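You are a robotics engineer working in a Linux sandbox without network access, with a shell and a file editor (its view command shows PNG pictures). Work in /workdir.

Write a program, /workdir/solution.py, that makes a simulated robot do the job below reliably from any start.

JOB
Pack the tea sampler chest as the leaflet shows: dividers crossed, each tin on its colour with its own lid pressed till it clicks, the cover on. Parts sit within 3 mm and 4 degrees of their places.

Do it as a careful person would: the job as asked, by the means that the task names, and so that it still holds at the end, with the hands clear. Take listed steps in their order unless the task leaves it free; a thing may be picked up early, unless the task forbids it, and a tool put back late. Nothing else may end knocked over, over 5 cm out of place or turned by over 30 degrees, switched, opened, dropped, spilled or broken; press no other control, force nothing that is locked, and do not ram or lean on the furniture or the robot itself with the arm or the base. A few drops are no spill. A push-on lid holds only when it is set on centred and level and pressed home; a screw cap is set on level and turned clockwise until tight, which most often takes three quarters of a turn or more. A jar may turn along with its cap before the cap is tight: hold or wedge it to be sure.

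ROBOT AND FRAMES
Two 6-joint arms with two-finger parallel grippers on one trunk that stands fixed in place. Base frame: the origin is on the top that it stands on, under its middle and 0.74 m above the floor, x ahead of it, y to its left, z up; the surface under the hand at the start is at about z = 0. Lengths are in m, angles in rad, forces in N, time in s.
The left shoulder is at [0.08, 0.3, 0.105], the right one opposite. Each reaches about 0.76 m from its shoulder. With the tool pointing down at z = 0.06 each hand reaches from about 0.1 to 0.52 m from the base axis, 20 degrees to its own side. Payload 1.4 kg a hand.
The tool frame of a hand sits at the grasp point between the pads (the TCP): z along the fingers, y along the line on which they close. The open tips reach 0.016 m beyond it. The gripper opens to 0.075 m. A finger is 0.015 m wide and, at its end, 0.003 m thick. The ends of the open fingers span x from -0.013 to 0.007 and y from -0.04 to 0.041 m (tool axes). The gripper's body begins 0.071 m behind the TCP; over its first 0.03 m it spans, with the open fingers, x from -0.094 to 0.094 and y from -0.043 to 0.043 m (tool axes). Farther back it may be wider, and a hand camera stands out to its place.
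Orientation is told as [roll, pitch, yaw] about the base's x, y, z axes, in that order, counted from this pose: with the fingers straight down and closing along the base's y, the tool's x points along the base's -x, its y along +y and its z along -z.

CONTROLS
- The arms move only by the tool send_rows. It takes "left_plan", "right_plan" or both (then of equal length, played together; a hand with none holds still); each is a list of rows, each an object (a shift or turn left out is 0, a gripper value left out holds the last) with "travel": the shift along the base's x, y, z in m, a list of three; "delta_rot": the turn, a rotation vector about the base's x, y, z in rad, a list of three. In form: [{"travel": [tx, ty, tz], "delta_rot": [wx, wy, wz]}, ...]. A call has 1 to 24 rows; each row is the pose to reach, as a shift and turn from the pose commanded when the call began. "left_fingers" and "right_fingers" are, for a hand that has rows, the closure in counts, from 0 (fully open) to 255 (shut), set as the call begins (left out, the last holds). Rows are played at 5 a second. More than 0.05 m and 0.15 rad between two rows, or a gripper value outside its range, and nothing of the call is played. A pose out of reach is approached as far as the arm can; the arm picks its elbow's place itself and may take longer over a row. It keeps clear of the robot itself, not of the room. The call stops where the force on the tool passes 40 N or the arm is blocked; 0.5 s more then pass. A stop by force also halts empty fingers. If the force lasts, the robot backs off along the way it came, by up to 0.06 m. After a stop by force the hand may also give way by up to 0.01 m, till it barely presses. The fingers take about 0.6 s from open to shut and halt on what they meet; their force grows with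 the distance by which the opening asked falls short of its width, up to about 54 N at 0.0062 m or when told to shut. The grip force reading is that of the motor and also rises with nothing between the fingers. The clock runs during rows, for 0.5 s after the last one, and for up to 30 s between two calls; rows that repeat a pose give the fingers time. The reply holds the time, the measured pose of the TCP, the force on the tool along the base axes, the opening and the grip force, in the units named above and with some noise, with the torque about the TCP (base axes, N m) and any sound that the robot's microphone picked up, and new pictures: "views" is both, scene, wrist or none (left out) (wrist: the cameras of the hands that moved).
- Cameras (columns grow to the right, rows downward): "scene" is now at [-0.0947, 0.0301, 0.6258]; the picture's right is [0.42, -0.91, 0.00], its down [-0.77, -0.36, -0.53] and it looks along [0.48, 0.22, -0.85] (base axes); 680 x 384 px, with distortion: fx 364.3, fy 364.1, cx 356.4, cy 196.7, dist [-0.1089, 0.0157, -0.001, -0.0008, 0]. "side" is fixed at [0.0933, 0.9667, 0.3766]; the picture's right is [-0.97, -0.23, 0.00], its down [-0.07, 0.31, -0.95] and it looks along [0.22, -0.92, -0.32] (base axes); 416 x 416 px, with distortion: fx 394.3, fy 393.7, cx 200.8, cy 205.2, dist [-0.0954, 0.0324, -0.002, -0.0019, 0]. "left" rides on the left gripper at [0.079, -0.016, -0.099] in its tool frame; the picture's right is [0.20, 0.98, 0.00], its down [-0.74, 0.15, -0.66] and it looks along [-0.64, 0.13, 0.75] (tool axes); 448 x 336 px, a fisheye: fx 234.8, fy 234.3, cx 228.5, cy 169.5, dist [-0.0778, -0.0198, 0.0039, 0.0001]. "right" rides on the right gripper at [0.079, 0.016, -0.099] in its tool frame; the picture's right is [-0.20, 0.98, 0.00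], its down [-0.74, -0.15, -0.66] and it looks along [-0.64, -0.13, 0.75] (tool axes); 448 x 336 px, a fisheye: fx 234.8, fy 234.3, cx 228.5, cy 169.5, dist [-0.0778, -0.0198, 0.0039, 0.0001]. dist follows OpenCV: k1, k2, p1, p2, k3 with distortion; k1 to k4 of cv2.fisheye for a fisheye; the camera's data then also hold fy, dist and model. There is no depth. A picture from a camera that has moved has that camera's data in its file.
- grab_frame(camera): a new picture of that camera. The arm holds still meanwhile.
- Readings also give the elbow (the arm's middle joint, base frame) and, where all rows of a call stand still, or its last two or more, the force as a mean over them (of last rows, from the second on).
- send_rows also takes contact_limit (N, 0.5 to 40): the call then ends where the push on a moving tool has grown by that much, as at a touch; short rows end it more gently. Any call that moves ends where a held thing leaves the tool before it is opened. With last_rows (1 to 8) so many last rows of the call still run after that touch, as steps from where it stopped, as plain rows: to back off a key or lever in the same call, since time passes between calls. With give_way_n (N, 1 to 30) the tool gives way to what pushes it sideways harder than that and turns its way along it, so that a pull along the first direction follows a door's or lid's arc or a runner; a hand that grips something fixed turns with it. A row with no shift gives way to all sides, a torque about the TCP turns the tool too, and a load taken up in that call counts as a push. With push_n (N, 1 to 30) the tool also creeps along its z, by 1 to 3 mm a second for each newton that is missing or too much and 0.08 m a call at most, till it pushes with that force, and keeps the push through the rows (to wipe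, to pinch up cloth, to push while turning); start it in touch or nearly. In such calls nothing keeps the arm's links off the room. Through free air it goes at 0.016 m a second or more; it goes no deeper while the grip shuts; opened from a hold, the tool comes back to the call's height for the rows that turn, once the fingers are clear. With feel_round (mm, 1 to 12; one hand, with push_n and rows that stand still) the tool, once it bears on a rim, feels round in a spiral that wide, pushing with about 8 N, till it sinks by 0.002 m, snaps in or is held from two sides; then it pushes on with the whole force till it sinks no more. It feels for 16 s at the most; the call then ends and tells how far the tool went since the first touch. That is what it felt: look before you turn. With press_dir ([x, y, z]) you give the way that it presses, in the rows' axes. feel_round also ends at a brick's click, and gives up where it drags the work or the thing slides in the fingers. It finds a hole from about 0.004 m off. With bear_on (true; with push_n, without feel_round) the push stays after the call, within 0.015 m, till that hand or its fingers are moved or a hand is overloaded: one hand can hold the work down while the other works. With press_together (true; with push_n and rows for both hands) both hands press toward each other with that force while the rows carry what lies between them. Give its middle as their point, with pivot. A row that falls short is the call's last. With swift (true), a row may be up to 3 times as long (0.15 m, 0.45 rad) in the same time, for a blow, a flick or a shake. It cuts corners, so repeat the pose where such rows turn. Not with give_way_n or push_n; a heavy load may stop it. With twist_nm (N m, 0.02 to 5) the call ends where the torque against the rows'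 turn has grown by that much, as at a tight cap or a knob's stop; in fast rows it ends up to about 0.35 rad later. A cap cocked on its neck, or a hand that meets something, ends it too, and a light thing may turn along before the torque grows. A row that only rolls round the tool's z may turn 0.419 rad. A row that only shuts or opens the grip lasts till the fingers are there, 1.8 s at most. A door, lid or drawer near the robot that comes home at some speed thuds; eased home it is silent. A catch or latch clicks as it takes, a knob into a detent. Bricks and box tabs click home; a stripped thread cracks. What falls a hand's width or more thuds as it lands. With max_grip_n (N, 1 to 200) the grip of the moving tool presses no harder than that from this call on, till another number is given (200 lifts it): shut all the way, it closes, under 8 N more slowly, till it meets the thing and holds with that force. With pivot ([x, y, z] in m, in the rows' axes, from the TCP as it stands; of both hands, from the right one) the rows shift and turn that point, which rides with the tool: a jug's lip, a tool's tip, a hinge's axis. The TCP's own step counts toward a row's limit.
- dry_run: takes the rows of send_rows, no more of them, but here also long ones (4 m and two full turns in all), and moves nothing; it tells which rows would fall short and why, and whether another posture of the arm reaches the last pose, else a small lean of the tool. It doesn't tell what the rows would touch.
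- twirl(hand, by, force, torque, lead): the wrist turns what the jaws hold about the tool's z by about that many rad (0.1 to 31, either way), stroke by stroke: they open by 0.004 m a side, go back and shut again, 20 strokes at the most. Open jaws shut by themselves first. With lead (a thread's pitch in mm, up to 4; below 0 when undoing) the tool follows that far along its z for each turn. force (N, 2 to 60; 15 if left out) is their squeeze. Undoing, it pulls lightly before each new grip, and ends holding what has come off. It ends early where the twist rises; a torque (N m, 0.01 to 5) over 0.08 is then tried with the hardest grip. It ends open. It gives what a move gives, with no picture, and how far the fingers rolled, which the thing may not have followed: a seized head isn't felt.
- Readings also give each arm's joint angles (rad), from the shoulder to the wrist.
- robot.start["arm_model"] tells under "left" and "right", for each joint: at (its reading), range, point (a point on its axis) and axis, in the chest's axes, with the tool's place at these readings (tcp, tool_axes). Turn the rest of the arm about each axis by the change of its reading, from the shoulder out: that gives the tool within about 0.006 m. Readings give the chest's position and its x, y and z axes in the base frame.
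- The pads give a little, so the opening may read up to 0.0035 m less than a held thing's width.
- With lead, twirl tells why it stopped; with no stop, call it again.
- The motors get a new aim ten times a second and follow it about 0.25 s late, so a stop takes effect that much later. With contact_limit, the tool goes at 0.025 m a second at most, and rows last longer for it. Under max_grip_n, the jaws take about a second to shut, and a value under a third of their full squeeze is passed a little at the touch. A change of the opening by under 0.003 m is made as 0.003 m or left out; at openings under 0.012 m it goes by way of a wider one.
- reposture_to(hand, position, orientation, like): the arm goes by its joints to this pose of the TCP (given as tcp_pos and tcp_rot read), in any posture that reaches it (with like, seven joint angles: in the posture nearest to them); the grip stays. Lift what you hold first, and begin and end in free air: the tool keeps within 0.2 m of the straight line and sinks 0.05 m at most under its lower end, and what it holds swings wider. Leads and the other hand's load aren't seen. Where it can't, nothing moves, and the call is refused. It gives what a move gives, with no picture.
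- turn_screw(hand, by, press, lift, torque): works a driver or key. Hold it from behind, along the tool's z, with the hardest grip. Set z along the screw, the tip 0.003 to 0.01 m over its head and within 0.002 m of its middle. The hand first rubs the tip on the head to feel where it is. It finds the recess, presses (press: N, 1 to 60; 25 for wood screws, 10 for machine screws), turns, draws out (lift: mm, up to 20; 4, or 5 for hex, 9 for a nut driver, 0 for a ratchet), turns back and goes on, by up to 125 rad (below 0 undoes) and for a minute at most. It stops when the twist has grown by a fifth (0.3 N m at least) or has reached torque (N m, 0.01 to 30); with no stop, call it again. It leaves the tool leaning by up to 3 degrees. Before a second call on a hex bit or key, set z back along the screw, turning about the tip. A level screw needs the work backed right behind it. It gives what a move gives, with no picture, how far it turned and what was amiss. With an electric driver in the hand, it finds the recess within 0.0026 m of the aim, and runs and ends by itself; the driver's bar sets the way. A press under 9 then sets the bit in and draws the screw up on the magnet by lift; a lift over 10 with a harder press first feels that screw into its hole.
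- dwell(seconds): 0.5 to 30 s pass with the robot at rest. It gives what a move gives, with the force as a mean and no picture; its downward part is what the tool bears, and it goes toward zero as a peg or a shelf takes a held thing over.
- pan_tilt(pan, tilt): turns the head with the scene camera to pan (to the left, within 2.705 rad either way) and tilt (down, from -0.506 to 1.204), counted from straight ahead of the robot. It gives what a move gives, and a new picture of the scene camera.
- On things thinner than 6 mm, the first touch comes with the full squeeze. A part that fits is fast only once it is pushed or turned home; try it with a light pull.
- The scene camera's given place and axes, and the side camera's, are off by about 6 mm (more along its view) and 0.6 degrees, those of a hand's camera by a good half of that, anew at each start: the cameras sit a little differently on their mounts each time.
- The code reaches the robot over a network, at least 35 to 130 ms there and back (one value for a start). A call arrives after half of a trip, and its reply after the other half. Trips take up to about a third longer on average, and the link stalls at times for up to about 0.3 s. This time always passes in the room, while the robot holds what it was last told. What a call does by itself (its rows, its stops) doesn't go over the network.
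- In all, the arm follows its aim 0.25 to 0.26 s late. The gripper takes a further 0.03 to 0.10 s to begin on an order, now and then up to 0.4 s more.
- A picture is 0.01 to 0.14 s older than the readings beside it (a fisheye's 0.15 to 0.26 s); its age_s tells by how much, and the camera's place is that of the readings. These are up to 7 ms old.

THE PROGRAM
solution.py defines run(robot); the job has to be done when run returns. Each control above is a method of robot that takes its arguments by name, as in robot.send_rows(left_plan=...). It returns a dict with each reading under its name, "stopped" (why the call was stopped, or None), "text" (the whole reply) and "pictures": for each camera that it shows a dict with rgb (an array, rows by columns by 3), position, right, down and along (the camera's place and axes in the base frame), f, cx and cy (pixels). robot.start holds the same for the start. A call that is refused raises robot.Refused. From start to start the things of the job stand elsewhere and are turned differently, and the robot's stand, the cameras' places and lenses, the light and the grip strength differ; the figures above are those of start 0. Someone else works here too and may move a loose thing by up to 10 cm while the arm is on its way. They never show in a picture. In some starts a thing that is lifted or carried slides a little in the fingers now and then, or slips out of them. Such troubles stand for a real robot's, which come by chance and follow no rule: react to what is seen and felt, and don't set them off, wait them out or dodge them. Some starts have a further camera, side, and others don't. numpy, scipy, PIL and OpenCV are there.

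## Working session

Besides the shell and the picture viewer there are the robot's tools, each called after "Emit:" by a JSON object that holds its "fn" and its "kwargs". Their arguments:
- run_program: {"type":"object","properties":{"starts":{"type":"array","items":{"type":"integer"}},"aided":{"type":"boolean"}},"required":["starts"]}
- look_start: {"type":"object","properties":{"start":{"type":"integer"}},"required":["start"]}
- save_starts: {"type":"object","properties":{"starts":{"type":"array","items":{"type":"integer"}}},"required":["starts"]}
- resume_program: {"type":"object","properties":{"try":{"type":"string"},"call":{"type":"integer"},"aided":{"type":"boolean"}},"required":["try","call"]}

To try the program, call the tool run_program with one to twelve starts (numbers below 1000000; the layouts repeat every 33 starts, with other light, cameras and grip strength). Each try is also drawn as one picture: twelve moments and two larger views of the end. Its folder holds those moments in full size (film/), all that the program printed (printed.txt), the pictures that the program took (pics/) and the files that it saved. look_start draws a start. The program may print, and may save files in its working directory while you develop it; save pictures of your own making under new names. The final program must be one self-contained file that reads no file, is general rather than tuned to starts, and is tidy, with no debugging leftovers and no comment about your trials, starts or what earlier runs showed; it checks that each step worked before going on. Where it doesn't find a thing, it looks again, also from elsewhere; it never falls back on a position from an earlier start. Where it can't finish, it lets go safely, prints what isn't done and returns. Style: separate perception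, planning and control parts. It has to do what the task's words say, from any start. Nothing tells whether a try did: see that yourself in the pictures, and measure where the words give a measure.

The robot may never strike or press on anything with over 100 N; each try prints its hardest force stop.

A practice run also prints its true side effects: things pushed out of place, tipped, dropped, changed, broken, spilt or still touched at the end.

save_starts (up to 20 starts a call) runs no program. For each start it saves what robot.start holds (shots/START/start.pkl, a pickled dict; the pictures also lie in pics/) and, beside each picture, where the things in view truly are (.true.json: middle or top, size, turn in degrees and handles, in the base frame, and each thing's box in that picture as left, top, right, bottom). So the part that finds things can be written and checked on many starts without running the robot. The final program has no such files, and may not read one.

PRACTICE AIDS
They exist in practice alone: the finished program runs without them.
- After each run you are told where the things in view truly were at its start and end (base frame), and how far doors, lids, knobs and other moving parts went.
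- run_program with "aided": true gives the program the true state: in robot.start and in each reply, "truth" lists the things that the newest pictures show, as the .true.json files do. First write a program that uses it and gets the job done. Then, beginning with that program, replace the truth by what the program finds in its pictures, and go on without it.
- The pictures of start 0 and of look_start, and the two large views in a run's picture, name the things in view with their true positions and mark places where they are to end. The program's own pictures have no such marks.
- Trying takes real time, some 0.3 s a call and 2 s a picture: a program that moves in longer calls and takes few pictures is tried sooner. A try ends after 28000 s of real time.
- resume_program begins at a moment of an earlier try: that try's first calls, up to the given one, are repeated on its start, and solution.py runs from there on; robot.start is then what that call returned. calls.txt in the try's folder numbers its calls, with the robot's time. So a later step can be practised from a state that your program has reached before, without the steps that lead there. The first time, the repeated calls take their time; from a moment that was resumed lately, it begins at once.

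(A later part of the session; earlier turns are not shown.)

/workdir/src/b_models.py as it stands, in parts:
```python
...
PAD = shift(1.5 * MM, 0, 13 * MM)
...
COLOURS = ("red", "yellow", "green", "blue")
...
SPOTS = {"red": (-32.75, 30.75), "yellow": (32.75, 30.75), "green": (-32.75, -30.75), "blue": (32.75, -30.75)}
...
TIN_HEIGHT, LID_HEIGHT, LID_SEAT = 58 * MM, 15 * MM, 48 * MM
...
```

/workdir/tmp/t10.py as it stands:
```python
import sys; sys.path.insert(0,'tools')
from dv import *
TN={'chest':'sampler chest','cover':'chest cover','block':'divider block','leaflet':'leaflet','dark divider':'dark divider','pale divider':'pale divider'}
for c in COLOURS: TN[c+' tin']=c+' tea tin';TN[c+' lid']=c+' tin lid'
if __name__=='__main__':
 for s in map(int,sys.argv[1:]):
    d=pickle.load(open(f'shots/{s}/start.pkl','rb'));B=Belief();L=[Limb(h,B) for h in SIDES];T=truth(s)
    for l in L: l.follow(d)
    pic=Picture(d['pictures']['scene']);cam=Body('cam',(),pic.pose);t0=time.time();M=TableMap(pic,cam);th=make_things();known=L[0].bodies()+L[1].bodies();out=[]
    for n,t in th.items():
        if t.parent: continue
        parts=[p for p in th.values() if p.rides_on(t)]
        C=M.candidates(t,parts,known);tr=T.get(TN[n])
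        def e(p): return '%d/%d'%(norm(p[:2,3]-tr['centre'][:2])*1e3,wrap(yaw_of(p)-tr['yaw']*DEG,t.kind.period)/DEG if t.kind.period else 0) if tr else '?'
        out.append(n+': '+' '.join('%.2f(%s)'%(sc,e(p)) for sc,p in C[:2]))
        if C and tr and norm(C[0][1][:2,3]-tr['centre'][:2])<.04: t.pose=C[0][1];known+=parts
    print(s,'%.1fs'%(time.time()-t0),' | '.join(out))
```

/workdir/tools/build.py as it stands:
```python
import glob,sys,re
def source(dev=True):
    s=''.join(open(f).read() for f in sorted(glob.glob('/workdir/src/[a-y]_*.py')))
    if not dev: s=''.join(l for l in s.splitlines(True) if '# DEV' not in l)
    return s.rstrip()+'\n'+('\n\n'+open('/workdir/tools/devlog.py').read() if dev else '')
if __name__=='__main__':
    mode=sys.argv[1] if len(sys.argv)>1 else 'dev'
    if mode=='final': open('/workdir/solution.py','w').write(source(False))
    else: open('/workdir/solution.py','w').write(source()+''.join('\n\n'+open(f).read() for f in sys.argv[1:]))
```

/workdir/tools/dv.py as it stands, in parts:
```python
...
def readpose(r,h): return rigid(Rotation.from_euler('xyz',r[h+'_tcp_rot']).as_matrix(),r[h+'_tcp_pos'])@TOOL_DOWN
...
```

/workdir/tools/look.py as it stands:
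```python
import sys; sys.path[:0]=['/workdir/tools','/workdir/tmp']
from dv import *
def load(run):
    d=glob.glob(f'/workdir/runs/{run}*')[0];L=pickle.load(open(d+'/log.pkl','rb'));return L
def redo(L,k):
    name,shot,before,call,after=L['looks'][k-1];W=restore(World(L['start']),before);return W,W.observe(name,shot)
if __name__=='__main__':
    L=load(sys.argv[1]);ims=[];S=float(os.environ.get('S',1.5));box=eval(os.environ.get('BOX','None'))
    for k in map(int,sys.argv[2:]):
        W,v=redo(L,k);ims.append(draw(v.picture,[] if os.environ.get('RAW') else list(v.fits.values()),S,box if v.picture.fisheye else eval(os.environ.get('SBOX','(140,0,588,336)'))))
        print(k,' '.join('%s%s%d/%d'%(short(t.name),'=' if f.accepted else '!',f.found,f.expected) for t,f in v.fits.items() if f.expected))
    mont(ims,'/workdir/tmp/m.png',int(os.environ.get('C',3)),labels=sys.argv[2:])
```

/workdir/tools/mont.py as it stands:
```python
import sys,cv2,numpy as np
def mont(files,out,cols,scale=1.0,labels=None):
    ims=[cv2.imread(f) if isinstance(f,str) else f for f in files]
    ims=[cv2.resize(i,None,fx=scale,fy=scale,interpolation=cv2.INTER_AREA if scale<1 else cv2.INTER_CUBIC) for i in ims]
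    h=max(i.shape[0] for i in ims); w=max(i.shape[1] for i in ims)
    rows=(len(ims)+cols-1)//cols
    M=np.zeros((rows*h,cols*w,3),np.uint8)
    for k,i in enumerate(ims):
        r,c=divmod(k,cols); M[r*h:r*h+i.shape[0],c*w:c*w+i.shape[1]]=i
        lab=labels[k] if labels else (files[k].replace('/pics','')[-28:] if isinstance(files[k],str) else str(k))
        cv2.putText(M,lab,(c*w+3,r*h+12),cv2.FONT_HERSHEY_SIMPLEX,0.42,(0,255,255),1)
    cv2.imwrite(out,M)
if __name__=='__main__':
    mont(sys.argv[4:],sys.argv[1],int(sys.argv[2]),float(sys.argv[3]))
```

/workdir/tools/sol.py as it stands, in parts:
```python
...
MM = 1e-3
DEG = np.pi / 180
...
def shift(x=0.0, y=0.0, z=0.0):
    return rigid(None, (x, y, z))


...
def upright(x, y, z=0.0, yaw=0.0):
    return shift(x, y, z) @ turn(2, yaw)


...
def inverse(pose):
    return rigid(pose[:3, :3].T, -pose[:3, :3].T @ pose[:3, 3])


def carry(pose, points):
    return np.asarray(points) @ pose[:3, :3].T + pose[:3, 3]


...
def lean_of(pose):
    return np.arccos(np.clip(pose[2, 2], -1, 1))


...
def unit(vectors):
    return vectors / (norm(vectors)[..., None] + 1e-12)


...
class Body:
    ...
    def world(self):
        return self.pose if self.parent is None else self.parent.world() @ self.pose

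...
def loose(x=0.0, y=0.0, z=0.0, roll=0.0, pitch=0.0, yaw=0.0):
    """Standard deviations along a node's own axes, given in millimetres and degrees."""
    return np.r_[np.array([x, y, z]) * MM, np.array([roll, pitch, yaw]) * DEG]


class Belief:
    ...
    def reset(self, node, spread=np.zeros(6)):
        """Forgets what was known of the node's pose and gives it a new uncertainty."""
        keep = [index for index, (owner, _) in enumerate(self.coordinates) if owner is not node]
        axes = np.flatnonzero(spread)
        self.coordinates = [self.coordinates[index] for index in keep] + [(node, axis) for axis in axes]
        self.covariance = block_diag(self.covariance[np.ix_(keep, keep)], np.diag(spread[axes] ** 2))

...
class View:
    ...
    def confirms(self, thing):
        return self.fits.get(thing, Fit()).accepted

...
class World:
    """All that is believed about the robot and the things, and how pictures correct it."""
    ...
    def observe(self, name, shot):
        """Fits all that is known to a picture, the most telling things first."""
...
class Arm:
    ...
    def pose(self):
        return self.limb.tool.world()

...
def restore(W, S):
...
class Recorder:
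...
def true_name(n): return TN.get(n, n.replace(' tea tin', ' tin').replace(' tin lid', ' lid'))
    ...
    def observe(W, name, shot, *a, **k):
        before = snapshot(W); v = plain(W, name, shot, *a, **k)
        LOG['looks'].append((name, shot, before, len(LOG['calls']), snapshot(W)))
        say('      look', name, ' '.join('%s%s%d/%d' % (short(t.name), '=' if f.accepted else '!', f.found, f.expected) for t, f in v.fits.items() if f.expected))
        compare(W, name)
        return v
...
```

```bash
cd /workdir && for f in runs/019_start3 runs/019_start7 runs/020_start12 runs/023_start44; do echo == $f; grep -i -B6 "slip" $f/notes.txt | grep -v truth | cut -c1-220 | head -12; done; cat tools/dv.py; cat tools/pair.py
```

```text
== runs/019_start3
== runs/019_start7
== runs/020_start12
== runs/023_start44
import sys,os,pickle,json,glob,time
sys.path.insert(0,'/workdir/tools')
import build,types
sol=types.ModuleType('sol');sys.modules['sol']=sol;_src=build.source();open('/workdir/tools/sol.py','w').write(_src);exec(compile(_src,'/workdir/tools/sol.py','exec'),sol.__dict__)
from sol import *
from mont import mont
np.set_printoptions(precision=2,suppress=True,linewidth=170)
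def loadshot(f):
    c=json.load(open(f[:-4]+'.json'));c['rgb']=cv2.imread(f)[:,:,::-1].copy();return c
def readpose(r,h): return rigid(Rotation.from_euler('xyz',r[h+'_tcp_rot']).as_matrix(),r[h+'_tcp_pos'])@TOOL_DOWN
def tw(v): return np.r_[v[:3]/MM,v[3:]/DEG]
def draw(pic,fits,s=3,box=None,gamma=.7,label=None):
    if not isinstance(fits,(list,tuple)): fits=[fits]
    fits=[f.debug if hasattr(f,'debug') else f for f in fits if hasattr(f,'debug') or isinstance(f,tuple)]
    im=pic.rgb[:,:,::-1].astype('uint8');H,W=im.shape[:2]
    if box=='auto' and fits:
        U=np.vstack([f[0].pixels for f in fits]);box=[max(0,int(U[:,0].min())-8),max(0,int(U[:,1].min())-8),min(W,int(U[:,0].max())+9),min(H,int(U[:,1].max())+9)]
    x0,y0,x1,y1=box if box and box!='auto' else (0,0,W,H)
    z=(255*(cv2.resize(im[y0:y1,x0:x1],None,fx=s,fy=s,interpolation=cv2.INTER_CUBIC)/255.)**gamma).astype('uint8')
    for o,m,miss,w in fits:
        for p,k in zip(o.pixels,m):
            cv2.circle(z,(int(((p[0]-x0+.5)*s-.5)*16),int(((p[1]-y0+.5)*s-.5)*16)),13,(0,255,0) if k else (255,0,255),-1,cv2.LINE_AA,4)
    return cv2.rotate(z,cv2.ROTATE_180) if pic.fisheye else z
def truth(s):
    T={}
    for f in glob.glob(f'/workdir/shots/{s}/pics/*.true.json'):
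        for t in json.load(open(f))['things']: T[t['name']]=t
    return T
def wire(im,pic,campose,bodies,s=1,col=(0,255,255)):
    for b in bodies:
        V=inverse(campose)@b.world()
        for so in b.solids:
            if isinstance(so,Hull): P=so.wire
            else:
                e=so.edged;so.edged=True;P=so.edges(inverse(V)[:3,3])[0];so.edged=e
            P=carry(V,P);P=P[P[:,2]>.02]
            for p in pic.project(P): cv2.circle(im,(int((p[0]+.5)*s),int((p[1]+.5)*s)),0,col,-1)
    return im
# overlay + raw crops for given RUN:look:x0,y0,x1,y1
from look import *
ims=[];labs=[];S=float(os.environ.get('S',3))
for a in sys.argv[1:]:
    run,k,*b=a.split(':');L=load(run);W,v=redo(L,int(k))
    if b and b[0] in W.things:
        t=W.things[b[0]];c=v.picture.project(carry(inverse(v.camera.world()),carry(t.world(),t.middle)));h=int(b[1]) if len(b)>1 else 70
        H,Wd=v.picture.rgb.shape[:2];x=int(np.clip(c[0]-h,0,Wd-2*h));y=int(np.clip(c[1]-h,0,H-2*h));box=(x,y,x+2*h,y+2*h);s=S*70/h
    else: box=eval(b[0]) if b else None;s=S
    ims+=[draw(v.picture,list(v.fits.values()),s,box),draw(v.picture,[],s,box)];labs+=[a,'']
    print(a,' '.join('%s%s%d/%d'%(short(t.name),'=' if f.accepted else '!',f.found,f.expected) for t,f in v.fits.items() if f.expected))
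mont(ims,'/workdir/tmp/m.png',int(os.environ.get('C',4)),labels=labs)
```

```bash
cd /workdir && cat > tmp/e1.py <<'E'
# per tin: estimate vs truth at stages
import sys; sys.path[:0]=['/workdir/tools']
from look import *
def tr(r):
    t=r.get('truth',[]); t=t if isinstance(t,list) else t.get('things',[])
    return {true_name(x['name']):x for x in t}
for d in sorted(glob.glob('/workdir/runs/%s*'%sys.argv[1])):
    L=pickle.load(open(d+'/log.pkl','rb')); T=tr(L['start']); ci=0; prev={}; ev={c:[] for c in COLOURS}
    for k,(name,shot,before,call,after) in enumerate(L['looks'],1):
        while ci<call: T.update(tr(L['calls'][ci][2])); ci+=1
        for col in COLOURS:
            p,par,fl=after['nodes'][col+' tin']; lp,lpar,lfl=after['nodes'][col+' lid']
            st=(par=='chest',lpar==col+' tin',lfl['clicked'],after['nodes']['cover'][1] is not None)
            if st!=prev.get(col) and st[0]:
                c=T['chest']; C=upright(*c['centre'][:2],0,c['yaw']*DEG)
                t=carry(inverse(C),T[col+' tin']['centre'])[:2]/MM-SPOTS[col]; e=p[:2,3]/MM-SPOTS[col]
                ev[col].append('%s e(%4.1f %4.1f) t(%4.1f %4.1f)'%('TLPC'[sum(st)-1],*e,*t))
            prev[col]=st
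    for c in COLOURS:
        if ev[c]: print(d[-2:],c[0],' '.join(ev[c]))
E
python3 tmp/e1.py 023
```

```text
33 r T e( 0.4  0.1) t( 0.2 -0.8) L e( 0.3 -0.2) t( 0.2 -0.8) P e( 1.1 -0.9) t( 0.2 -0.8) C e( 1.1 -0.3) t( 0.2 -0.8)
33 y T e(-0.2 -0.3) t( 0.0 -0.5) L e(-0.6 -0.1) t( 0.0 -0.5) P e( 0.7 -0.7) t( 0.0 -0.5) C e( 0.3 -0.7) t( 0.0 -0.5)
33 g T e( 0.4 -0.7) t( 0.8 -1.6) L e( 0.6  0.3) t( 0.8 -1.6) P e( 1.4 -0.7) t( 0.8 -1.6) C e( 1.9 -0.5) t( 0.8 -1.6)
33 b T e(-0.4 -1.2) t( 0.6 -1.3) L e(-0.4 -1.7) t(-0.4 -1.2) P e( 0.8 -1.4) t(-0.4 -1.2) C e( 0.5 -1.0) t(-0.4 -1.2)
41 r T e( 0.1 -0.0) t( 0.3 -0.2)
41 y T e(-0.3 -0.4) t(-0.2 -1.3)
42 r T e( 0.6  0.6) t(-0.1  0.4) L e( 0.4  0.2) t(-0.1  0.4) P e( 0.5  1.2) t( 0.2 -0.6) C e( 0.7 -0.3) t(-0.1  0.4)
42 y T e( 0.7  0.2) t(-0.1  0.5) L e( 1.0  0.4) t(-0.1  0.5) P e( 0.9  0.9) t(-0.1  0.5) C e( 1.1 -0.2) t(-0.1  0.5)
42 g T e(-0.5  3.0) t(-1.0  3.4) T e( 1.3  0.8) t( 0.8  0.8) L e( 1.5  0.8) t( 0.8  0.8) P e( 1.4  2.1) t( 1.0 -0.2) P e( 0.5  0.3) t(-1.1  0.2) C e( 0.1 -0.1) t(-1.1  0.2)
42 b T e( 0.5  0.0) t( 0.1 -0.4) L e( 0.7  0.6) t(-0.2  0.6) P e( 0.9  1.8) t(-0.2  0.6) C e( 0.8  0.3) t(-0.2  0.6)
43 r T e( 0.1  0.3) t( 0.2  0.5) L e( 0.1  0.4) t( 0.2  0.5) P e( 0.7  1.0) t( 0.2  0.5) C e( 0.6  0.3) t( 0.2  0.5)
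43 y T e( 0.8  0.6) t( 0.8 -0.1) L e( 0.6  0.7) t( 0.6  1.3) P e( 1.1  1.7) t( 0.6  1.3) C e( 1.2  1.5) t( 0.6  1.3)
43 g T e(-1.2  0.7) t(-1.5  0.8) L e(-0.8  0.8) t(-1.5  0.8) P e(-0.4  1.4) t(-1.5  0.8) C e(-0.4  0.7) t(-1.5  0.8)
43 b T e( 0.3 -0.0) t( 0.4  0.3) L e( 0.2 -0.3) t(-0.2 -0.5) P e( 0.9  1.0) t(-0.2 -0.5) C e( 0.6  0.6) t(-0.2 -0.5)
44 r T e(-0.2 -1.1) t(-1.1 -1.7)
44 y T e(-0.5 -0.4) t(-0.7 -0.2)
47 r T e( 0.3  1.3) t( 0.8  1.6) L e( 0.2  1.1) t( 1.4  2.1) P e( 1.2  2.2) t( 1.4  2.1) C e( 0.5  0.8) t( 1.4  2.1)
47 y T e(-0.0 -0.7) t( 0.2 -0.4) L e( 0.2 -0.6) t( 0.2 -0.4) P e(-0.0  0.1) t( 0.2 -0.4) C e( 0.4 -0.7) t( 0.2 -0.4)
47 g T e(-0.1  0.3) t(-0.2  0.4) L e(-0.2 -0.7) t(-0.2  0.4) P e( 0.1  0.5) t(-0.2  0.4) C e( 0.7  0.4) t(-0.2  0.4)
47 b T e(-0.8  0.1) t(-0.5 -0.1) L e(-0.3  0.0) t(-0.5 -0.1) P e(-0.3  1.2) t(-0.5 -0.1) C e(-0.1  1.0) t(-0.5 -0.1)
50 r T e(-0.5  0.1) t(-1.1  0.2) L e(-0.2 -0.1) t(-1.1  0.2) P e(-0.7 -0.9) t(-1.1  0.2) C e(-0.6 -0.0) t(-1.1  0.2)
50 y T e(-0.8 -0.2) t(-0.7  0.5) L e(-0.3 -0.6) t(-0.7  0.5) P e(-1.1 -1.3) t(-0.7  0.5) C e(-1.0 -0.5) t(-0.7  0.5)
50 g T e(-0.7 -0.8) t(-0.2 -0.1) L e(-0.7 -0.7) t(-0.2 -0.1) P e(-1.2 -1.6) t(-0.2 -0.1) C e(-0.8 -1.5) t(-0.2 -0.1)
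50 b T e( 0.3 -0.1) t(-0.4  1.5) L e(-0.4  0.4) t(-0.4  1.5) P e(-1.1 -0.6) t(-0.4  1.5) C e(-0.8 -0.4) t(-0.4  1.5)
51 r T e(-0.2 -0.6) t( 0.2  0.0) L e(-0.2 -0.1) t( 0.2  0.0) P e(-0.3 -1.6) t( 0.2  0.0) C e( 0.2 -1.3) t( 0.2  0.0)
51 y T e(-0.4 -0.3) t(-0.7  0.0) L e(-0.6  0.3) t(-0.7  0.0) P e( 0.7 -0.8) t(-0.7  0.0) C e(-0.1 -0.8) t(-0.7  0.0)
51 g T e(-0.0 -1.1) t(-0.1 -1.1) L e(-0.1 -0.7) t(-0.1 -1.1) P e(-0.2 -2.1) t(-0.1 -1.1) C e( 0.8 -1.8) t(-0.1 -1.1)
51 b T e( 0.1  0.6) t(-0.2 -0.0) L e( 0.2  0.9) t(-0.2 -0.0) P e(-0.1 -0.4) t(-0.2 -0.0) C e( 0.4 -0.1) t(-0.2 -0.0)
55 r T e( 0.0 -1.5) t(-0.2 -0.9) L e(-0.3 -1.8) t(-0.2 -0.9) P e(-0.1 -3.3) t(-0.2 -0.9) P e( 3.2 -3.2) t( 4.2 -2.1) P e( 0.1 -1.5) t(-0.4  0.0) C e(-0.1 -0.7) t(-0.4  0.0)
55 y T e(-0.7 -0.9) t(-0.4 -0.4) L e(-1.1 -0.3) t(-0.4 -0.4) P e(-1.3 -0.8) t(-0.4 -0.4) C e(-1.1 -0.8) t(-0.4 -0.4)
55 g T e(-0.2  1.3) t(-0.8  1.1) L e(-0.3  1.4) t( 0.2  1.3) P e(-0.2 -0.2) t( 0.2  1.3) C e(-0.7  1.1) t( 0.2  1.3)
55 b T e( 0.0  0.9) t( 0.2  0.9) L e( 0.1  1.3) t( 0.2  0.9) P e(-0.7  1.5) t(-0.0  1.9) C e(-0.4  1.3) t(-0.0  1.9)
61 r T e( 0.1 -0.2) t( 0.2 -0.6) L e(-0.2 -0.3) t( 0.2 -0.6) P e(-1.0 -0.2) t( 0.2 -0.6) C e( 0.0 -0.8) t( 0.2 -0.6)
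61 y T e(-0.2 -0.8) t(-0.8 -0.8) L e(-0.1 -1.1) t(-0.8 -0.8) P e(-1.0 -0.9) t(-0.8 -0.8) C e(-0.6 -1.2) t(-0.8 -0.8)
61 g T e(-0.3  0.0) t(-0.2  0.5) L e( 0.4 -0.1) t(-0.2  0.5) P e(-0.9  0.7) t(-0.2  0.5) C e(-0.1  0.2) t(-0.2  0.5)
61 b T e(-0.2  0.1) t(-0.2  0.6) L e(-0.6  0.7) t(-0.2  0.6) P e(-1.3  0.5) t(-0.2  0.6) C e(-0.9  0.2) t(-0.2  0.6)
64 r T e( 0.8  2.2) t( 1.1  2.7) T e( 0.5 -0.7) t( 0.6 -0.4) L e( 0.2 -0.5) t( 0.6 -0.4) P e( 1.3 -0.9) t( 0.6 -0.4) P e( 3.2 -1.4) t( 3.7 -0.9) P e( 2.3 -1.1) t( 2.6 -0.1) P e( 1.8 -1.2) t( 1.8 -1.2) C e( 1.9 -1.6) t( 1.8 -1.2)
64 y T e( 1.1 -0.4) t( 1.9  0.0) L e( 0.8 -0.5) t( 0.9 -0.1) P e( 1.8 -0.7) t( 0.9 -0.1) C e( 0.8 -0.4) t( 0.9 -0.1)
64 g T e( 0.7 -0.8) t( 1.3 -0.6) L e( 0.4 -0.8) t( 1.3 -0.6) P e( 1.5 -0.9) t( 1.3 -0.6) C e( 1.8 -1.3) t( 1.3 -0.6)
64 b T e( 0.4  0.3) t( 0.4  0.6) L e( 0.3 -0.1) t( 0.4  0.6) P e( 1.0  0.5) t( 0.4  0.6) C e( 0.8  0.7) t( 0.4  0.6)
65 r T e(-0.8 -1.4) t(-0.8 -0.7) L e(-0.8 -1.3) t(-0.7  0.3) P e(-0.5 -1.5) t(-0.8 -0.7) C e(-1.0 -1.0) t(-0.8 -0.7)
65 y T e(-0.7 -0.2) t(-0.9  0.6) L e(-0.8 -0.3) t(-0.9  0.6) P e(-1.1 -1.4) t(-0.9  0.6) C e(-1.2 -0.3) t(-0.9  0.6)
65 g T e(-0.3 -0.3) t(-0.0  0.5) L e(-0.4 -0.4) t(-0.0  0.5) P e(-0.4 -1.0) t(-0.0  0.5) C e(-0.3 -0.7) t(-0.0  0.5)
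65 b T e(-0.2 -0.7) t(-0.3 -0.2) L e( 0.2 -0.1) t(-0.3 -0.2) P e(-0.5 -1.7) t(-0.3 -0.2) C e(-0.2 -1.2) t(-0.3 -0.2)
```

```bash
cd /workdir && grep -n "tin \(left\|right\)\|  set\|  down\|  left\|pressed\|SETBACK" runs/023_start64/notes.txt | cut -c1-170 | head -90
```

```text
46:[57/20]   down [-0.6  0.1 -0.6  0.1 -0.  -0.2]
49:[61/21]   left [0. 0. 0. 0. 0. 0.] False
79:[88/30]   down [ 1.   0.   0.3 -0.2 -0.2 -0.2]
81:[92/31]   left [ 0.  0.  0.  0.  0. -0.] False
82:[92/31] red tin right 30 4.1 seat
110:[122/41]   set [-0.5 -0.2 -0.6] [ 0.  -0.7 -0.5  0.1  0.   0.2]
111:[122/41]   down [ 0.  -0.7 -0.5  0.1  0.   0.2]
113:[126/42]   left [-1.2 -2.   0.   0.   0.   0.2] False
114:[126/42] red tin left 10 4.7 seat
145:[158/52]   set [ 0.5 -0.1 -0.2] [ 0.3  0.6 -0.2 -0.1  0.   0.2]
146:[158/52]   down [ 0.3  0.6 -0.2 -0.1  0.   0.2]
148:[162/53]   left [-0.4  0.8  0.   0.   0.   0.2] False
149:[162/53] yellow tin left 10 2.3 seat
175:[186/63]   set [-0.7  0.4 -0.2] [-0.7  0.5  0.1 -0.4 -0.2  0.1]
176:[186/63]   down [-0.7  0.5  0.1 -0.4 -0.2  0.1]
178:[190/64]   left [-1.   0.6  0.   0.   0.   0.1] False
179:[190/64] green tin left 20 2.8 seat
205:[214/74]   set [0.1 0.3 0.5] [-0.4  0.4  0.2  0.2  0.  -0.2]
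206:[214/74]   down [-0.4  0.4  0.2  0.2  0.  -0.2]
208:[218/75]   left [-0.6  0.9  0.   0.   0.  -0.2] False
209:[218/75] blue tin left 20 3.7 seat
235:[242/85]   set [-0.  -0.3  0.6] [-0.3 -0.3  0.1  0.2  0.1 -0.1]
236:[242/85]   down [-0.3 -0.3  0.1  0.2  0.1 -0.1]
238:[246/86]   left [-0.5 -0.2  0.   0.   0.  -0.1] False
271:[275/96]   down [ 0.5  0.4  0.1 -0.2 -0.2  0.3]
273:[279/97]   left [-0.  -0.   0.2 -0.   0.   0. ] False
280:[291/99]   pressed True [-1.2  1.1  0. ] [ 0.   0.  48.3]
303:[313/108]   down [ 0.1  0.   0.1 -0.2 -0.2 -0.1]
305:[317/109]   left [-0.   0.   0.3  0.1  0.2 -0. ] False
312:[329/111]   pressed True [-1.7  1.   0. ] [ 0.  -0.  48.6]
313:[329/111] red tin left 10 5.9 seat
351:[366/121]   set [-1.2 -0.   3.2] [-0.8  0.7  3.6 -0.   0.3  0.1]
365:[377/122]   set [-0.7  0.6  3.4] [-0.6  0.7  3.5 -0.1  0.2  0.1]
366:[377/122]   down [-0.6  0.7  3.5 -0.1  0.2  0.1]
368:[381/123]   left [-2.9  1.9  0.   0.   0.   0.1] False
369:[381/123] red tin left 10 6.1 seat
400:[410/133]   set [-0.2  0.2  2.7] [-0.2  0.4  3.5  0.5 -0.3  0. ]
401:[410/133]   down [-0.2  0.4  3.5  0.5 -0.3  0. ]
403:[414/134]   left [-2.1  1.4  0.   0.   0.   0. ] False
426:[440/143]   down [ 0.1  0.2  0.2 -0.1 -0.3  0.2]
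428:[444/144]   left [ 0.   0.   0.2  0.   0.2 -0. ] False
436:[462/146]   pressed True [-1.3  1.1  0. ] [ 0.  -0.  48.2]
437:[462/146] red tin left 10 6.4 seat
469:[489/157]   set [-0.6  0.2 -0.2] [-1.   0.5  0.2  0.5  0.3 -0.2]
474:[491/158]   set [-0.2 -0.   0.1] [-0.3  0.1 -0.1  0.3  0.1 -0.2]
475:[491/158]   down [-0.3  0.1 -0.1  0.3  0.1 -0.2]
477:[495/159]   left [-1.6  1.5  0.   0.   0.  -0.2] False
501:[518/168]   down [-0.  -0.6  0.5  0.1 -0.4 -0.2]
503:[522/169]   left [ 0.   0.   0.7 -0.1  0.   0. ] False
511:[536/171]   pressed True [-1.  -0.3  0. ] [ 0.   0.  48.8]
537:[558/183]   down [-0.5  0.6  0.4  0.3  0.1  0.2]
540:[562/185]   left [-0.5  0.6  0.   0.   0.   0.1] False
```

```bash
cd /workdir && for f in runs/019_start3 runs/019_start7 runs/020_start12 runs/023_start44; do echo == $f; grep -i -B8 "slip" $f/notes.txt | grep -v "  truth\|home" | cut -c1-330 | head -5;  grep -i "slip" $f/notes.txt | cut -c1-400 | head -2; done
```

```text
== runs/019_start3
== runs/019_start7
== runs/020_start12
== runs/023_start44
```

```bash
cd /workdir && sed -n 96,114p runs/023_start64/notes.txt | cut -c1-200; sed -n 340,368p runs/023_start64/notes.txt | cut -c1-200; grep -i -o ".\{120\}slip.\{100\}" runs/0{19,20,23}*/notes.txt | head
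```

```text
[113/39]     home 0 [1.5 3.  4.1]
[114/39]     home 1 [1.4 0.9 5.2]
[115/39]     home 2 [1.3 0.8 4.7]
[116/39]     home 3 [1.1 0.5 3.7]
[117/39]     home 4 [-0.3 -1.1  1.8]
[118/40]       look right che=264/291 cov=370/551 rt=87/105 blo=45/64
[118/40]       truth rt [ 1.3  1.2 -0.8] yaw 0 tilt 0/0
[118/40]   aim [ 0.3  1.1 35.2] [ 0.1  1.  35.2  0.  -0.1  0.3]
[119/40]   lower 26 [-0.2  0.6 25.5 -0.1  0.   0.2]
[120/40]   lower 4 [-0.5  0.5  4.3 -0.1  0.   0.3]
[120/40]     home 0 [ 0.5 -0.5 -4.3]
[121/40]     home 1 [0.5 0.2 0.6]
[122/41]       look right che=197/220 cov!179/312 rt=70/82
[122/41]       truth rt [ 1.2  0.5 -0.5] yaw 0 tilt 0/0
[122/41]   set [-0.5 -0.2 -0.6] [ 0.  -0.7 -0.5  0.1  0.   0.2]
[122/41]   down [ 0.  -0.7 -0.5  0.1  0.   0.2]
[126/42]       look right che=280/308 cov=383/527 rt=81/88 blo=64/87
[126/42]   left [-1.2 -2.   0.   0.   0.   0.2] False
[126/42] red tin left 10 4.7 seat
[356/120]     home 3 [ 1.6 -0.4 -3.3]
[357/120]     home 4 [ 1.5 -0.4 -3.3]
[358/120]     home 5 [ 1.4 -0.3 -3.3]
[359/120]     home 6 [ 1.5 -0.2 -3.3]
[360/120]     home 7 [ 1.4 -0.1 -3.2]
[361/120]     home 8 [ 1.4 -0.1 -3.2]
[362/120]     home 9 [ 1.4 -0.1 -3.1]
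[363/120]     home 10 [ 1.3 -0.1 -3.2]
[364/120]     home 11 [ 1.3 -0.  -3.2]
[366/121]       look left che=88/93 bt=16/16 yl=64/76 gt=73/111 rl=40/68 gl=93/96
[366/121]       truth rt [-1.4  1.   0.6] yaw 0 tilt 0/8 | rl [-4.3  3.1  1. ] yaw 0 tilt 0/8
[366/121]   set [-1.2 -0.   3.2] [-0.8  0.7  3.6 -0.   0.3  0.1]
[366/121]     home 0 [ 0.8 -0.7 -3.6]
[367/121]     home 1 [ 1.  -0.8 -3.8]
[368/121]     home 2 [ 0.8 -0.7 -3.4]
[369/121]     home 3 [ 0.8 -0.7 -3.4]
[370/121]     home 4 [ 0.8 -0.7 -3.4]
[371/121]     home 5 [ 0.8 -0.7 -3.3]
[372/121]     home 6 [ 0.8 -0.7 -3.4]
[373/121]     home 7 [ 0.7 -0.6 -3.5]
[374/121]     home 8 [ 0.8 -0.7 -3.4]
[375/121]     home 9 [ 0.7 -0.6 -3.4]
[376/121]     home 10 [ 0.7 -0.6 -3.4]
[377/122]       look left che=87/93 bt=16/16 yl=66/76 gt=72/110 rl=40/67 gl=94/96
[377/122]       truth rt [-1.3  1.   0.5] yaw 0 tilt 0/8 | rl [-4.2  3.   1.9] yaw 0 tilt 0/8
[377/122]   set [-0.7  0.6  3.4] [-0.6  0.7  3.5 -0.1  0.2  0.1]
[377/122]   down [-0.6  0.7  3.5 -0.1  0.2  0.1]
[381/123]       look left che=113/118 bt=15/15 gt!49/114 yl=69/79 rl=57/74 gl=95/96
[381/123]   left [-2.9  1.9  0.   0.   0.   0.1] False
```

```bash
cd /workdir && cat > tmp/e2.py <<'E'
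# readings across calls
import sys; sys.path[:0]=['/workdir/tools']
from look import *
L=load(sys.argv[1]); side=sys.argv[2]
for i in range(int(sys.argv[3]),int(sys.argv[4])+1):
    n,kw,r=L['calls'][i-1]
    if n=='dry_run': continue
    P=readpose(r,side); pad=carry(P,PAD[:3,3])
    t=r.get('truth',[]); t=t if isinstance(t,list) else t.get('things',[])
    T={true_name(x['name']):x for x in t}
    print(i,n[:4],len(kw.get(side+'_plan',[])),kw.get(side+'_fingers',''),'pad',pad/MM,'rot',np.array(r[side+'_tcp_rot'])/DEG,'w %.1f'%(r[side+'_width']/MM),'F',np.array(r[side+'_ft_force']),[ (T[k]['centre'],T[k].get('tilt')) for k in sys.argv[5:] if k in T])
E
python3 tmp/e2.py 023_start64 right 116 126 "red tin"; python3 tmp/e2.py 023_start64 left 360 381 "red tin";  python3 tmp/e2.py 023_start64 left 486 495 "red tin"
```

```text
116 send 4  pad [395.77 104.01  82.84] rot [  1.72 -28.19  47.38] w 53.0 F [-0.7 -1.5 -0.9] [([0.397, 0.107, 0.071], 1)]
117 send 4  pad [396.65 105.33  84.7 ] rot [  1.83 -28.88  47.38] w 53.0 F [0.8 1.3 0.2] [([0.397, 0.108, 0.073], 0)]
118 send 1  pad [396.55 105.33  84.7 ] rot [  1.83 -28.88  47.38] w 53.0 F [ 1.5  1.2 -0.6] [([0.397, 0.108, 0.073], 0)]
119 send 4  pad [396.13 105.31  74.98] rot [  1.83 -28.71  47.38] w 53.0 F [0.5 1.2 0.7] [([0.397, 0.108, 0.063], 1)]
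120 send 8  pad [396.12 105.11  53.78] rot [  1.89 -28.71  47.38] w 53.0 F [2.2 1.2 0.3] [([0.397, 0.108, 0.042], 1)]
121 send 4  pad [397.45 103.22  48.89] rot [  1.89 -28.82  47.21] w 53.0 F [0.7 1.1 0.5] [([0.397, 0.106, 0.037], 0)]
122 send 1  pad [395.92 104.45  49.09] rot [  2.01 -28.82  47.33] w 53.0 F [ 1.2  1.2 -0.8] [([0.397, 0.107, 0.037], 0)]
123 send 1  pad [395.82 104.55  49.09] rot [  2.01 -28.82  47.33] w 52.9 F [ 0.8  1.6 -0.7] [([0.397, 0.107, 0.037], 0)]
124 send 3 34 pad [396.06 105.09  49.82] rot [  2.01 -29.11  47.38] w 65.0 F [2.3 1.6 0.8] [([0.397, 0.106, 0.037], 0)]
125 send 7  pad [395.56 104.19  87.52] rot [  2.01 -29.11  47.38] w 65.0 F [-1.4 -0.1 -0.1] [([0.397, 0.106, 0.037], 0)]
126 send 1  pad [396.3  104.84  90.14] rot [  2.01 -29.39  47.38] w 65.0 F [-1.2 -2.1 -0.4] [([0.397, 0.106, 0.037], 0)]
360 send 4  pad [400.87 111.79  55.41] rot [ -2.81  -0.4  -55.12] w 54.2 F [ 0.8 -0.1  4.8] [([0.398, 0.108, 0.04], 9)]
361 send 4  pad [400.77 111.69  55.41] rot [ -2.81  -0.4  -55.12] w 54.2 F [-0.1 -0.3  4.4] [([0.398, 0.108, 0.04], 9)]
362 send 4  pad [400.57 111.29  55.31] rot [ -2.81  -0.4  -55.23] w 54.2 F [-1.2  0.7  4.1] [([0.398, 0.108, 0.04], 9)]
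363 send 4  pad [400.77 111.39  55.41] rot [ -2.81  -0.4  -55.12] w 54.2 F [ 0.6 -1.1  4.8] [([0.399, 0.108, 0.04], 8)]
364 send 4  pad [401.07 111.79  55.41] rot [ -2.81  -0.4  -55.12] w 54.2 F [ 0.3 -0.2  3.6] [([0.399, 0.108, 0.04], 8)]
365 send 4  pad [401.07 111.59  55.41] rot [ -2.81  -0.4  -55.12] w 54.2 F [0.3 0.4 3.8] [([0.399, 0.108, 0.04], 8)]
366 send 1  pad [401.07 111.59  55.31] rot [ -2.81  -0.4  -55.12] w 54.2 F [0.3 0.1 4.4] [([0.399, 0.108, 0.04], 8)]
367 send 4  pad [400.37 110.79  55.51] rot [ -2.81  -0.4  -55.18] w 54.2 F [0.3 0.1 4. ] [([0.399, 0.108, 0.04], 8)]
368 send 4  pad [400.92 111.57  55.1 ] rot [ -2.69  -0.57 -55.12] w 54.2 F [ 1.5 -0.9  5.9] [([0.399, 0.108, 0.04], 8)]
369 send 4  pad [400.92 111.57  55.1 ] rot [ -2.69  -0.57 -55.12] w 54.2 F [-0.3 -0.4  5.6] [([0.399, 0.108, 0.04], 8)]
370 send 4  pad [400.92 111.47  55.1 ] rot [ -2.69  -0.57 -55.12] w 54.2 F [ 0.9 -1.2  4.5] [([0.399, 0.108, 0.04], 8)]
371 send 4  pad [400.72 111.17  55.  ] rot [ -2.69  -0.57 -55.12] w 54.2 F [ 0.5 -1.1  4.9] [([0.399, 0.108, 0.04], 8)]
372 send 4  pad [401.02 111.67  55.1 ] rot [ -2.69  -0.57 -55.12] w 54.2 F [1.  0.2 4.7] [([0.399, 0.108, 0.04], 8)]
373 send 4  pad [400.92 111.37  55.2 ] rot [ -2.69  -0.57 -55.12] w 54.2 F [-0.2 -0.2  4.3] [([0.399, 0.108, 0.04], 8)]
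374 send 4  pad [400.82 111.27  55.1 ] rot [ -2.69  -0.57 -55.12] w 54.2 F [ 0.6 -1.5  2.6] [([0.399, 0.108, 0.04], 8)]
375 send 4  pad [400.92 111.37  55.1 ] rot [ -2.69  -0.57 -55.12] w 54.2 F [ 0.4 -0.7  3.9] [([0.399, 0.108, 0.04], 8)]
376 send 4  pad [400.82 111.17  55.1 ] rot [ -2.69  -0.57 -55.12] w 54.2 F [ 0.7 -0.3  4.8] [([0.399, 0.108, 0.04], 8)]
377 send 1  pad [400.82 111.17  55.1 ] rot [ -2.69  -0.57 -55.12] w 54.2 F [ 0.2 -0.4  4.3] [([0.399, 0.108, 0.04], 8)]
378 send 1  pad [400.82 111.17  55.1 ] rot [ -2.69  -0.57 -55.12] w 54.2 F [ 0.6 -1.   4.9] [([0.399, 0.108, 0.04], 8)]
379 send 3 34 pad [401.15 110.67  53.9 ] rot [ -2.58  -0.69 -55.18] w 65.3 F [0.1 0.6 1.5] [([0.395, 0.11, 0.037], 0)]
380 send 7  pad [399.81 111.39  94.8 ] rot [ -2.69  -0.52 -55.18] w 65.3 F [-0.8  1.4 -0.4] [([0.395, 0.11, 0.037], 0)]
381 send 1  pad [399.91 111.39  94.8 ] rot [ -2.69  -0.52 -55.18] w 65.3 F [-1.4  0.9 -1.1] [([0.395, 0.11, 0.037], 0)]
486 send 8  pad [398.27 112.58  55.32] rot [  0.69  -4.53 -56.09] w 54.2 F [ 0.5  0.3 -0.3] [([0.397, 0.109, 0.043], 3)]
487 send 4  pad [397.82 113.44  49.92] rot [  0.8   -4.81 -55.98] w 54.2 F [ 0.2 -0.7  2.6] [([0.396, 0.109, 0.038], 3)]
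488 send 4  pad [398.23 112.53  50.12] rot [  0.8   -4.87 -56.09] w 54.2 F [0.4 0.6 0.7] [([0.397, 0.109, 0.038], 3)]
489 send 1  pad [398.23 112.53  50.12] rot [  0.8   -4.87 -56.09] w 54.2 F [ 0.2 -0.2  2. ] [([0.397, 0.109, 0.038], 3)]
490 send 4  pad [398.7  111.98  49.92] rot [  0.92  -5.21 -56.09] w 54.2 F [ 0.1 -0.2  2.8] [([0.398, 0.109, 0.038], 2)]
491 send 1  pad [398.82 112.49  49.52] rot [  1.03  -5.21 -56.09] w 54.2 F [0.4 0.1 3.5] [([0.398, 0.109, 0.038], 2)]
492 send 1  pad [398.92 112.49  49.52] rot [  1.03  -5.21 -56.09] w 54.2 F [-0.1 -0.5  3. ] [([0.398, 0.109, 0.038], 2)]
493 send 3 34 pad [398.48 113.1   48.02] rot [  0.92  -5.1  -55.98] w 65.3 F [0.  0.  0.4] [([0.397, 0.11, 0.037], 0)]
494 send 7  pad [398.45 113.2   89.42] rot [  0.8   -4.98 -56.09] w 65.3 F [ 0.4 -0.5 -0.5] [([0.397, 0.11, 0.037], 0)]
495 send 1  pad [398.45 113.1   89.52] rot [  0.8   -4.98 -56.09] w 65.3 F [ 0.3 -0.6  0. ] [([0.397, 0.11, 0.037], 0)]
```

```bash
cd /workdir && cat > tmp/e3.py <<'E'
# lid height before/after click, tin position held at its unlidded estimate
import sys; sys.path[:0]=['/workdir/tools']
from look import *
out={0:[],1:[]}
for d in sorted(glob.glob('/workdir/runs/023*')):
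    L=pickle.load(open(d+'/log.pkl','rb')); tin={}; n={}
    for k,(name,shot,before,call,after) in enumerate(L['looks'],1):
        for col in COLOURS:
            p,par,fl=before['nodes'][col+' tin']; lp,lpar,lfl=before['nodes'][col+' lid']
            if par=='chest' and lpar!=col+' tin': tin[col]=p
            if par=='chest' and lpar==col+' tin' and name!='scene':
                key=(col,lfl['clicked']); n[key]=n.get(key,0)+1
                if n[key]>2 or (n[key]>1 and lfl['clicked']): continue
                W=restore(World(L['start']),before); t=W.things[col+' tin']; l=W.things[col+' lid']
                t.pose=tin[col]; W.belief.reset(t,loose(.3,.3)); l.pose=shift(z=LID_SEAT); W.belief.reset(l,loose(0,0,2,.5,.5))
                v=W.observe(name,shot)
                if v.confirms(l):
                    z=l.pose[2,3]/MM; away=unit((l.world()[:3,3]-v.camera.world()[:3,3])[:2]); C=t.parent.world()
                    dxy=C[:2,:2]@(t.pose[:2,3]-tin[col][:2,3])/MM
                    out[int(lfl['clicked'])].append((n[key],z,dxy@away,lean_of(l.pose)/DEG))
for c in out:
    a=np.array(out[c])
    for j in (1,2):
        b=a[a[:,0]==j]
        if len(b): print(c,j,len(b),b.mean(0),b.std(0))
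E
python3 tmp/e3.py
```

```text
0 1 40 [ 1.   48.6  -0.08  0.15] [0.   0.26 0.1  0.08]
0 2 40 [ 2.   48.86 -0.04  0.12] [0.   0.34 0.12 0.05]
1 1 40 [ 1.   47.61 -0.19  0.05] [0.   0.32 0.08 0.03]
```

```bash
cd /workdir && cat tmp/p1.py; cat tmp/p4.py; python3 tmp/p4.py 8 "green tin" 2>&1 | head -40
```

```text
import sys; sys.path[:0]=['tools','tmp']
from dv import *
from t10 import TN
REST={"left":(1.3,-.15,.1,-.45,0,0),"right":(0,-.75,.55,-.35,0,0)}
def pose_arm(W,side,q):
    l=W.limbs[side];l.read=np.array(q,float)
    for link,ax,a in zip(l.links,Kinematics.AXES,q): link.pose=turn(ax,a)
def world(s):
    d=pickle.load(open(f'shots/{s}/start.pkl','rb'));W=World(d);T=truth(s)
    for n,t in W.things.items():
        t.known=True
        if t.parent is None:
            tr=T[TN[n]];t.pose=upright(*tr['centre'][:2],0,tr['yaw']*DEG)
    for h in SIDES: pose_arm(W,h,REST[h])
    return W
if __name__=='__main__':
 for s in map(int,sys.argv[1:]):
    W=world(s);P=Planner(W);out=[];t0=time.time()
    for thing,seat in packing_order(W.things):
        for leg in range(3):
            plan,target=P.transfer(thing,seat)
            if plan.side is None: out.append('%s:NONE'%thing.name);break
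            h=plan.side;l=W.limbs[h];K=l.kinematics;low=thing.world()@plan.hold;flag=''
            r=P.route(h,raised(low,plan.rise),open_width(thing));flag+='' if r else '!a'
            pose_arm(W,h,K.solve(low));thing.attach(l.tool);pose_arm(W,h,K.solve(raised(low,plan.rise)))
            st=P.station(h,thing,target.world(),plan.hold,release_width(thing));low2=target.world()@turn(2,st.turn)@plan.hold
            r=P.route(h,raised(low2,st.rise),thing.kind.grip_width);flag+='' if r else '!b'
            thing.parent,thing.pose=target.parent,target.pose;pose_arm(W,h,K.solve(raised(low2,st.rise)))
            r=P.route(h,K.forward(REST[h]),.075);flag+='' if r else '!c';pose_arm(W,h,REST[h])
            out.append('%s%s%d/%.0f%s%s'%(thing.name[0]+thing.name.split()[-1][0],h[0].upper(),round(180-lean_of(plan.hold)/DEG),plan.cost,'' if target is seat else '>',flag))
            if target is seat: break
    print(s,'%.0fs'%(time.time()-t0),' '.join(out),flush=True)
from p1 import *
s=int(sys.argv[1]);W=world(s);P=Planner(W);t=W.things[sys.argv[2]];rows=[]
steps=dict(packing_order(W.things))
for o,seat in packing_order(W.things):
    if o is t: break
    o.parent,o.pose=seat.parent,seat.pose
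names=[x.name for x in W.known() if not x.rides_on(t)]+['mast','o0','o1','o2','o3','otool','of','of','link0','link1','table']
def best(side,pose,hold,w,rise):
    out=[(-99,)]
    for ang in np.arange(0,6.28,t.kind.period or 15*DEG):
        low=pose@turn(2,ang)@hold;r=min(P.room(side,low),P.room(side,raised(low,rise)))
        if r>0:
            g=np.minimum(P.gaps(side,low,w,t),P.gaps(side,raised(low,rise),w,t));out.append((round(min(g.min()/MM,r*100),1),round(ang/DEG),round(r,2),names[g.argmin()],W.limbs[side].kinematics.solve(low)))
    return max(out,key=lambda o:o[0])
for side in SIDES:
  for tilt in eval(os.environ.get('TILT','range(-30,71,10)')):
   for roll in eval(os.environ.get('ROLL','(0,)')):
    for head in (np.arange(0,180,15) if t.kind is COVER else (0,)):
     for off in ((-.058,-.052,-.045,-.028,-.014,0,.014,.028,.045) if t.kind is DIVIDER else (0,)):
        hold=stance((off,0,t.kind.height-t.kind.grip_depth),head*DEG,tilt*DEG,roll*DEG)
        a=best(side,t.world(),hold,open_width(t),float(os.environ.get("RISE",.035)))
        if a[0]>-15:
            b=best(side,steps[t].world(),hold,release_width(t),.04);rows.append((min(a[0],b[0]),side,tilt,roll,head,off,*a,'|',*b))
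for r in sorted(rows,key=lambda r:-r[0])[:int(os.environ.get('N',8))]: print(*r[1:])
Traceback (most recent call last):
  File "/workdir/tmp/p4.py", line 21, in <module>
    a=best(side,t.world(),hold,open_width(t),float(os.environ.get("RISE",.035)))
  File "/workdir/tmp/p4.py", line 13, in best
    g=np.minimum(P.gaps(side,low,w,t),P.gaps(side,raised(low,rise),w,t));out.append((round(min(g.min()/MM,r*100),1),round(ang/DEG),round(r,2),names[g.argmin()],W.limbs[side].kinematics.solve(low)))
                                                                                                                                              ~~~~~^^^^^^^^^^^^
IndexError: list index out of range
```

Emit:
{"fn": "look_start", "kwargs": {"start": 8}}

```text
t: 0.0
left_tcp_pos: [0.2695, 0.4645, 0.1066]
left_tcp_rot: [-0.003, 0.012, 0.0]
left_ft_force: [0.4, -0.7, -0.4]
left_torque: [0.02, -0.03, 0.02]
left_width: 0.0751
left_grasp_force: 0.1
left_joint angles: [-0.574, 0.127, 0.0, 1.766, 1.26, 1.574, -0.572]
left_elbow: [0.1049, 0.329, 0.367]
right_tcp_pos: [0.3977, -0.2955, 0.124]
right_tcp_rot: [0.007, 0.014, -0.002]
right_ft_force: [0.5, 0.0, -0.2]
right_torque: [-0.02, -0.01, -0.03]
right_width: 0.0751
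right_grasp_force: 0.0
right_joint angles: [0.009, 0.445, 0.0, 1.283, 1.426, 1.564, 0.01]
right_elbow: [0.194, -0.2992, 0.3428]
chest position: [-0.0, 0.0, 0.105]
chest axes: [[1.0, 0.0, 0.0], [0.0, 1.0, 0.0], [0.0, 0.0, 1.0]]
head pan, tilt: [0.386, 1.03]
pictures: runs/024_start8/pics/000_scene.png, runs/024_start8/pics/000_right.png, runs/024_start8/pics/000_left.png, runs/024_start8/pics/000_side.png
```

View /workdir/runs/024_start8/pics/000_scene.png

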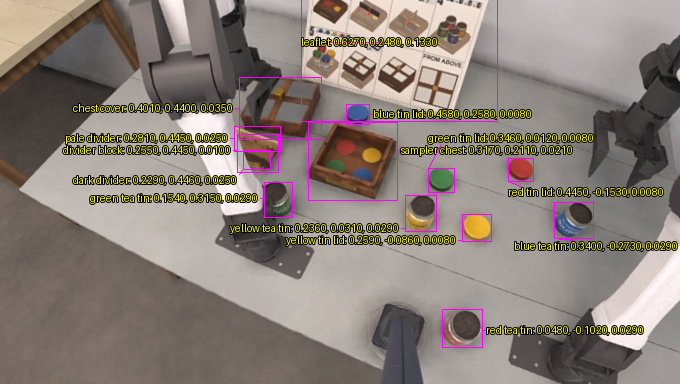

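```bash
cd /workdir && sed -i "s/+\['mast','o0'/+['mast','ofoot','foot','o0'/" tmp/p4.py && N=12 TILT="range(-40,71,5)" python3 tmp/p4.py 8 "green tin" 2>&1 | head -40; python3 tmp/p1.py 8
```

```text
left -5 0 0 0 6.2 345 0.19 foot [ 0.43 -0.44  0.9  -0.37 -0.04  0.43] | 5.5 75 0.23 chest [-0.25  0.14  0.37 -0.43 -0.    0.  ]
left -10 0 0 0 7.9 345 0.17 foot [ 0.47 -0.35  0.87 -0.36 -0.07  0.38] | 5.1 75 0.16 chest [-0.25  0.23  0.3  -0.35 -0.    0.  ]
left -15 0 0 0 9.3 345 0.15 foot [ 0.5  -0.25  0.83 -0.34 -0.09  0.35] | 4.7 90 0.09 chest [-0.17  0.3   0.24 -0.28 -0.05  0.18]
left -20 0 0 0 9.4 345 0.13 foot [ 0.52 -0.15  0.8  -0.32 -0.11  0.31] | 4.6 300 0.12 chest [-0.68 -0.37  0.91 -0.67  0.33 -1.94]
left -25 0 0 0 9.4 345 0.11 foot [ 0.54 -0.06  0.77 -0.3  -0.13  0.28] | 4.4 300 0.18 chest [-0.75 -0.37  0.95 -0.71  0.42 -1.88]
left -30 0 0 0 8.5 345 0.08 foot [ 0.56  0.04  0.74 -0.27 -0.15  0.26] | 4.0 300 0.25 chest [-0.82 -0.36  0.99 -0.75  0.51 -1.81]
left -35 0 0 0 6.1 345 0.06 foot [ 0.58  0.13  0.71 -0.25 -0.16  0.23] | 3.6 300 0.31 chest [-0.88 -0.34  1.03 -0.79  0.6  -1.75]
left -40 0 0 0 4.9 0 0.06 foot [ 0.75  0.18  0.73 -0.24 -0.23  0.28] | 3.2 300 0.38 chest [-0.94 -0.3   1.06 -0.83  0.7  -1.68]
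left 5 0 0 0 2.0 330 0.23 link1 [ 0.26 -0.63  0.95 -0.4   0.03  0.33] | 5.5 60 0.38 chest [-0.28 -0.03  0.53 -0.58 -0.02 -0.23]
left 0 0 0 0 1.1 345 0.2 link0 [ 0.38 -0.54  0.93 -0.38 -0.    0.48] | 6.0 75 0.31 chest [-0.25  0.06  0.45 -0.5  -0.    0.  ]
left 10 0 0 0 -0.1 330 0.24 link0 [ 0.21 -0.73  0.98 -0.41  0.06  0.38] | 5.1 60 0.45 chest [-0.26 -0.12  0.6  -0.65 -0.04 -0.24]
right 60 0 0 0 -1.6 45 0.78 o0 [ 1.3   0.79 -0.24 -1.51  0.51  0.33] | 3.3 135 1.04 chest [ 1.28  0.62  0.03 -1.64 -0.41 -0.25]
8 7s ddL10/2 pdL20/2 rtL10/4 ytL10/2 gtL5/8 btR30/4 rlL40/4 ylL20/1 glL10/1 blL20/1 ccL20/0
```

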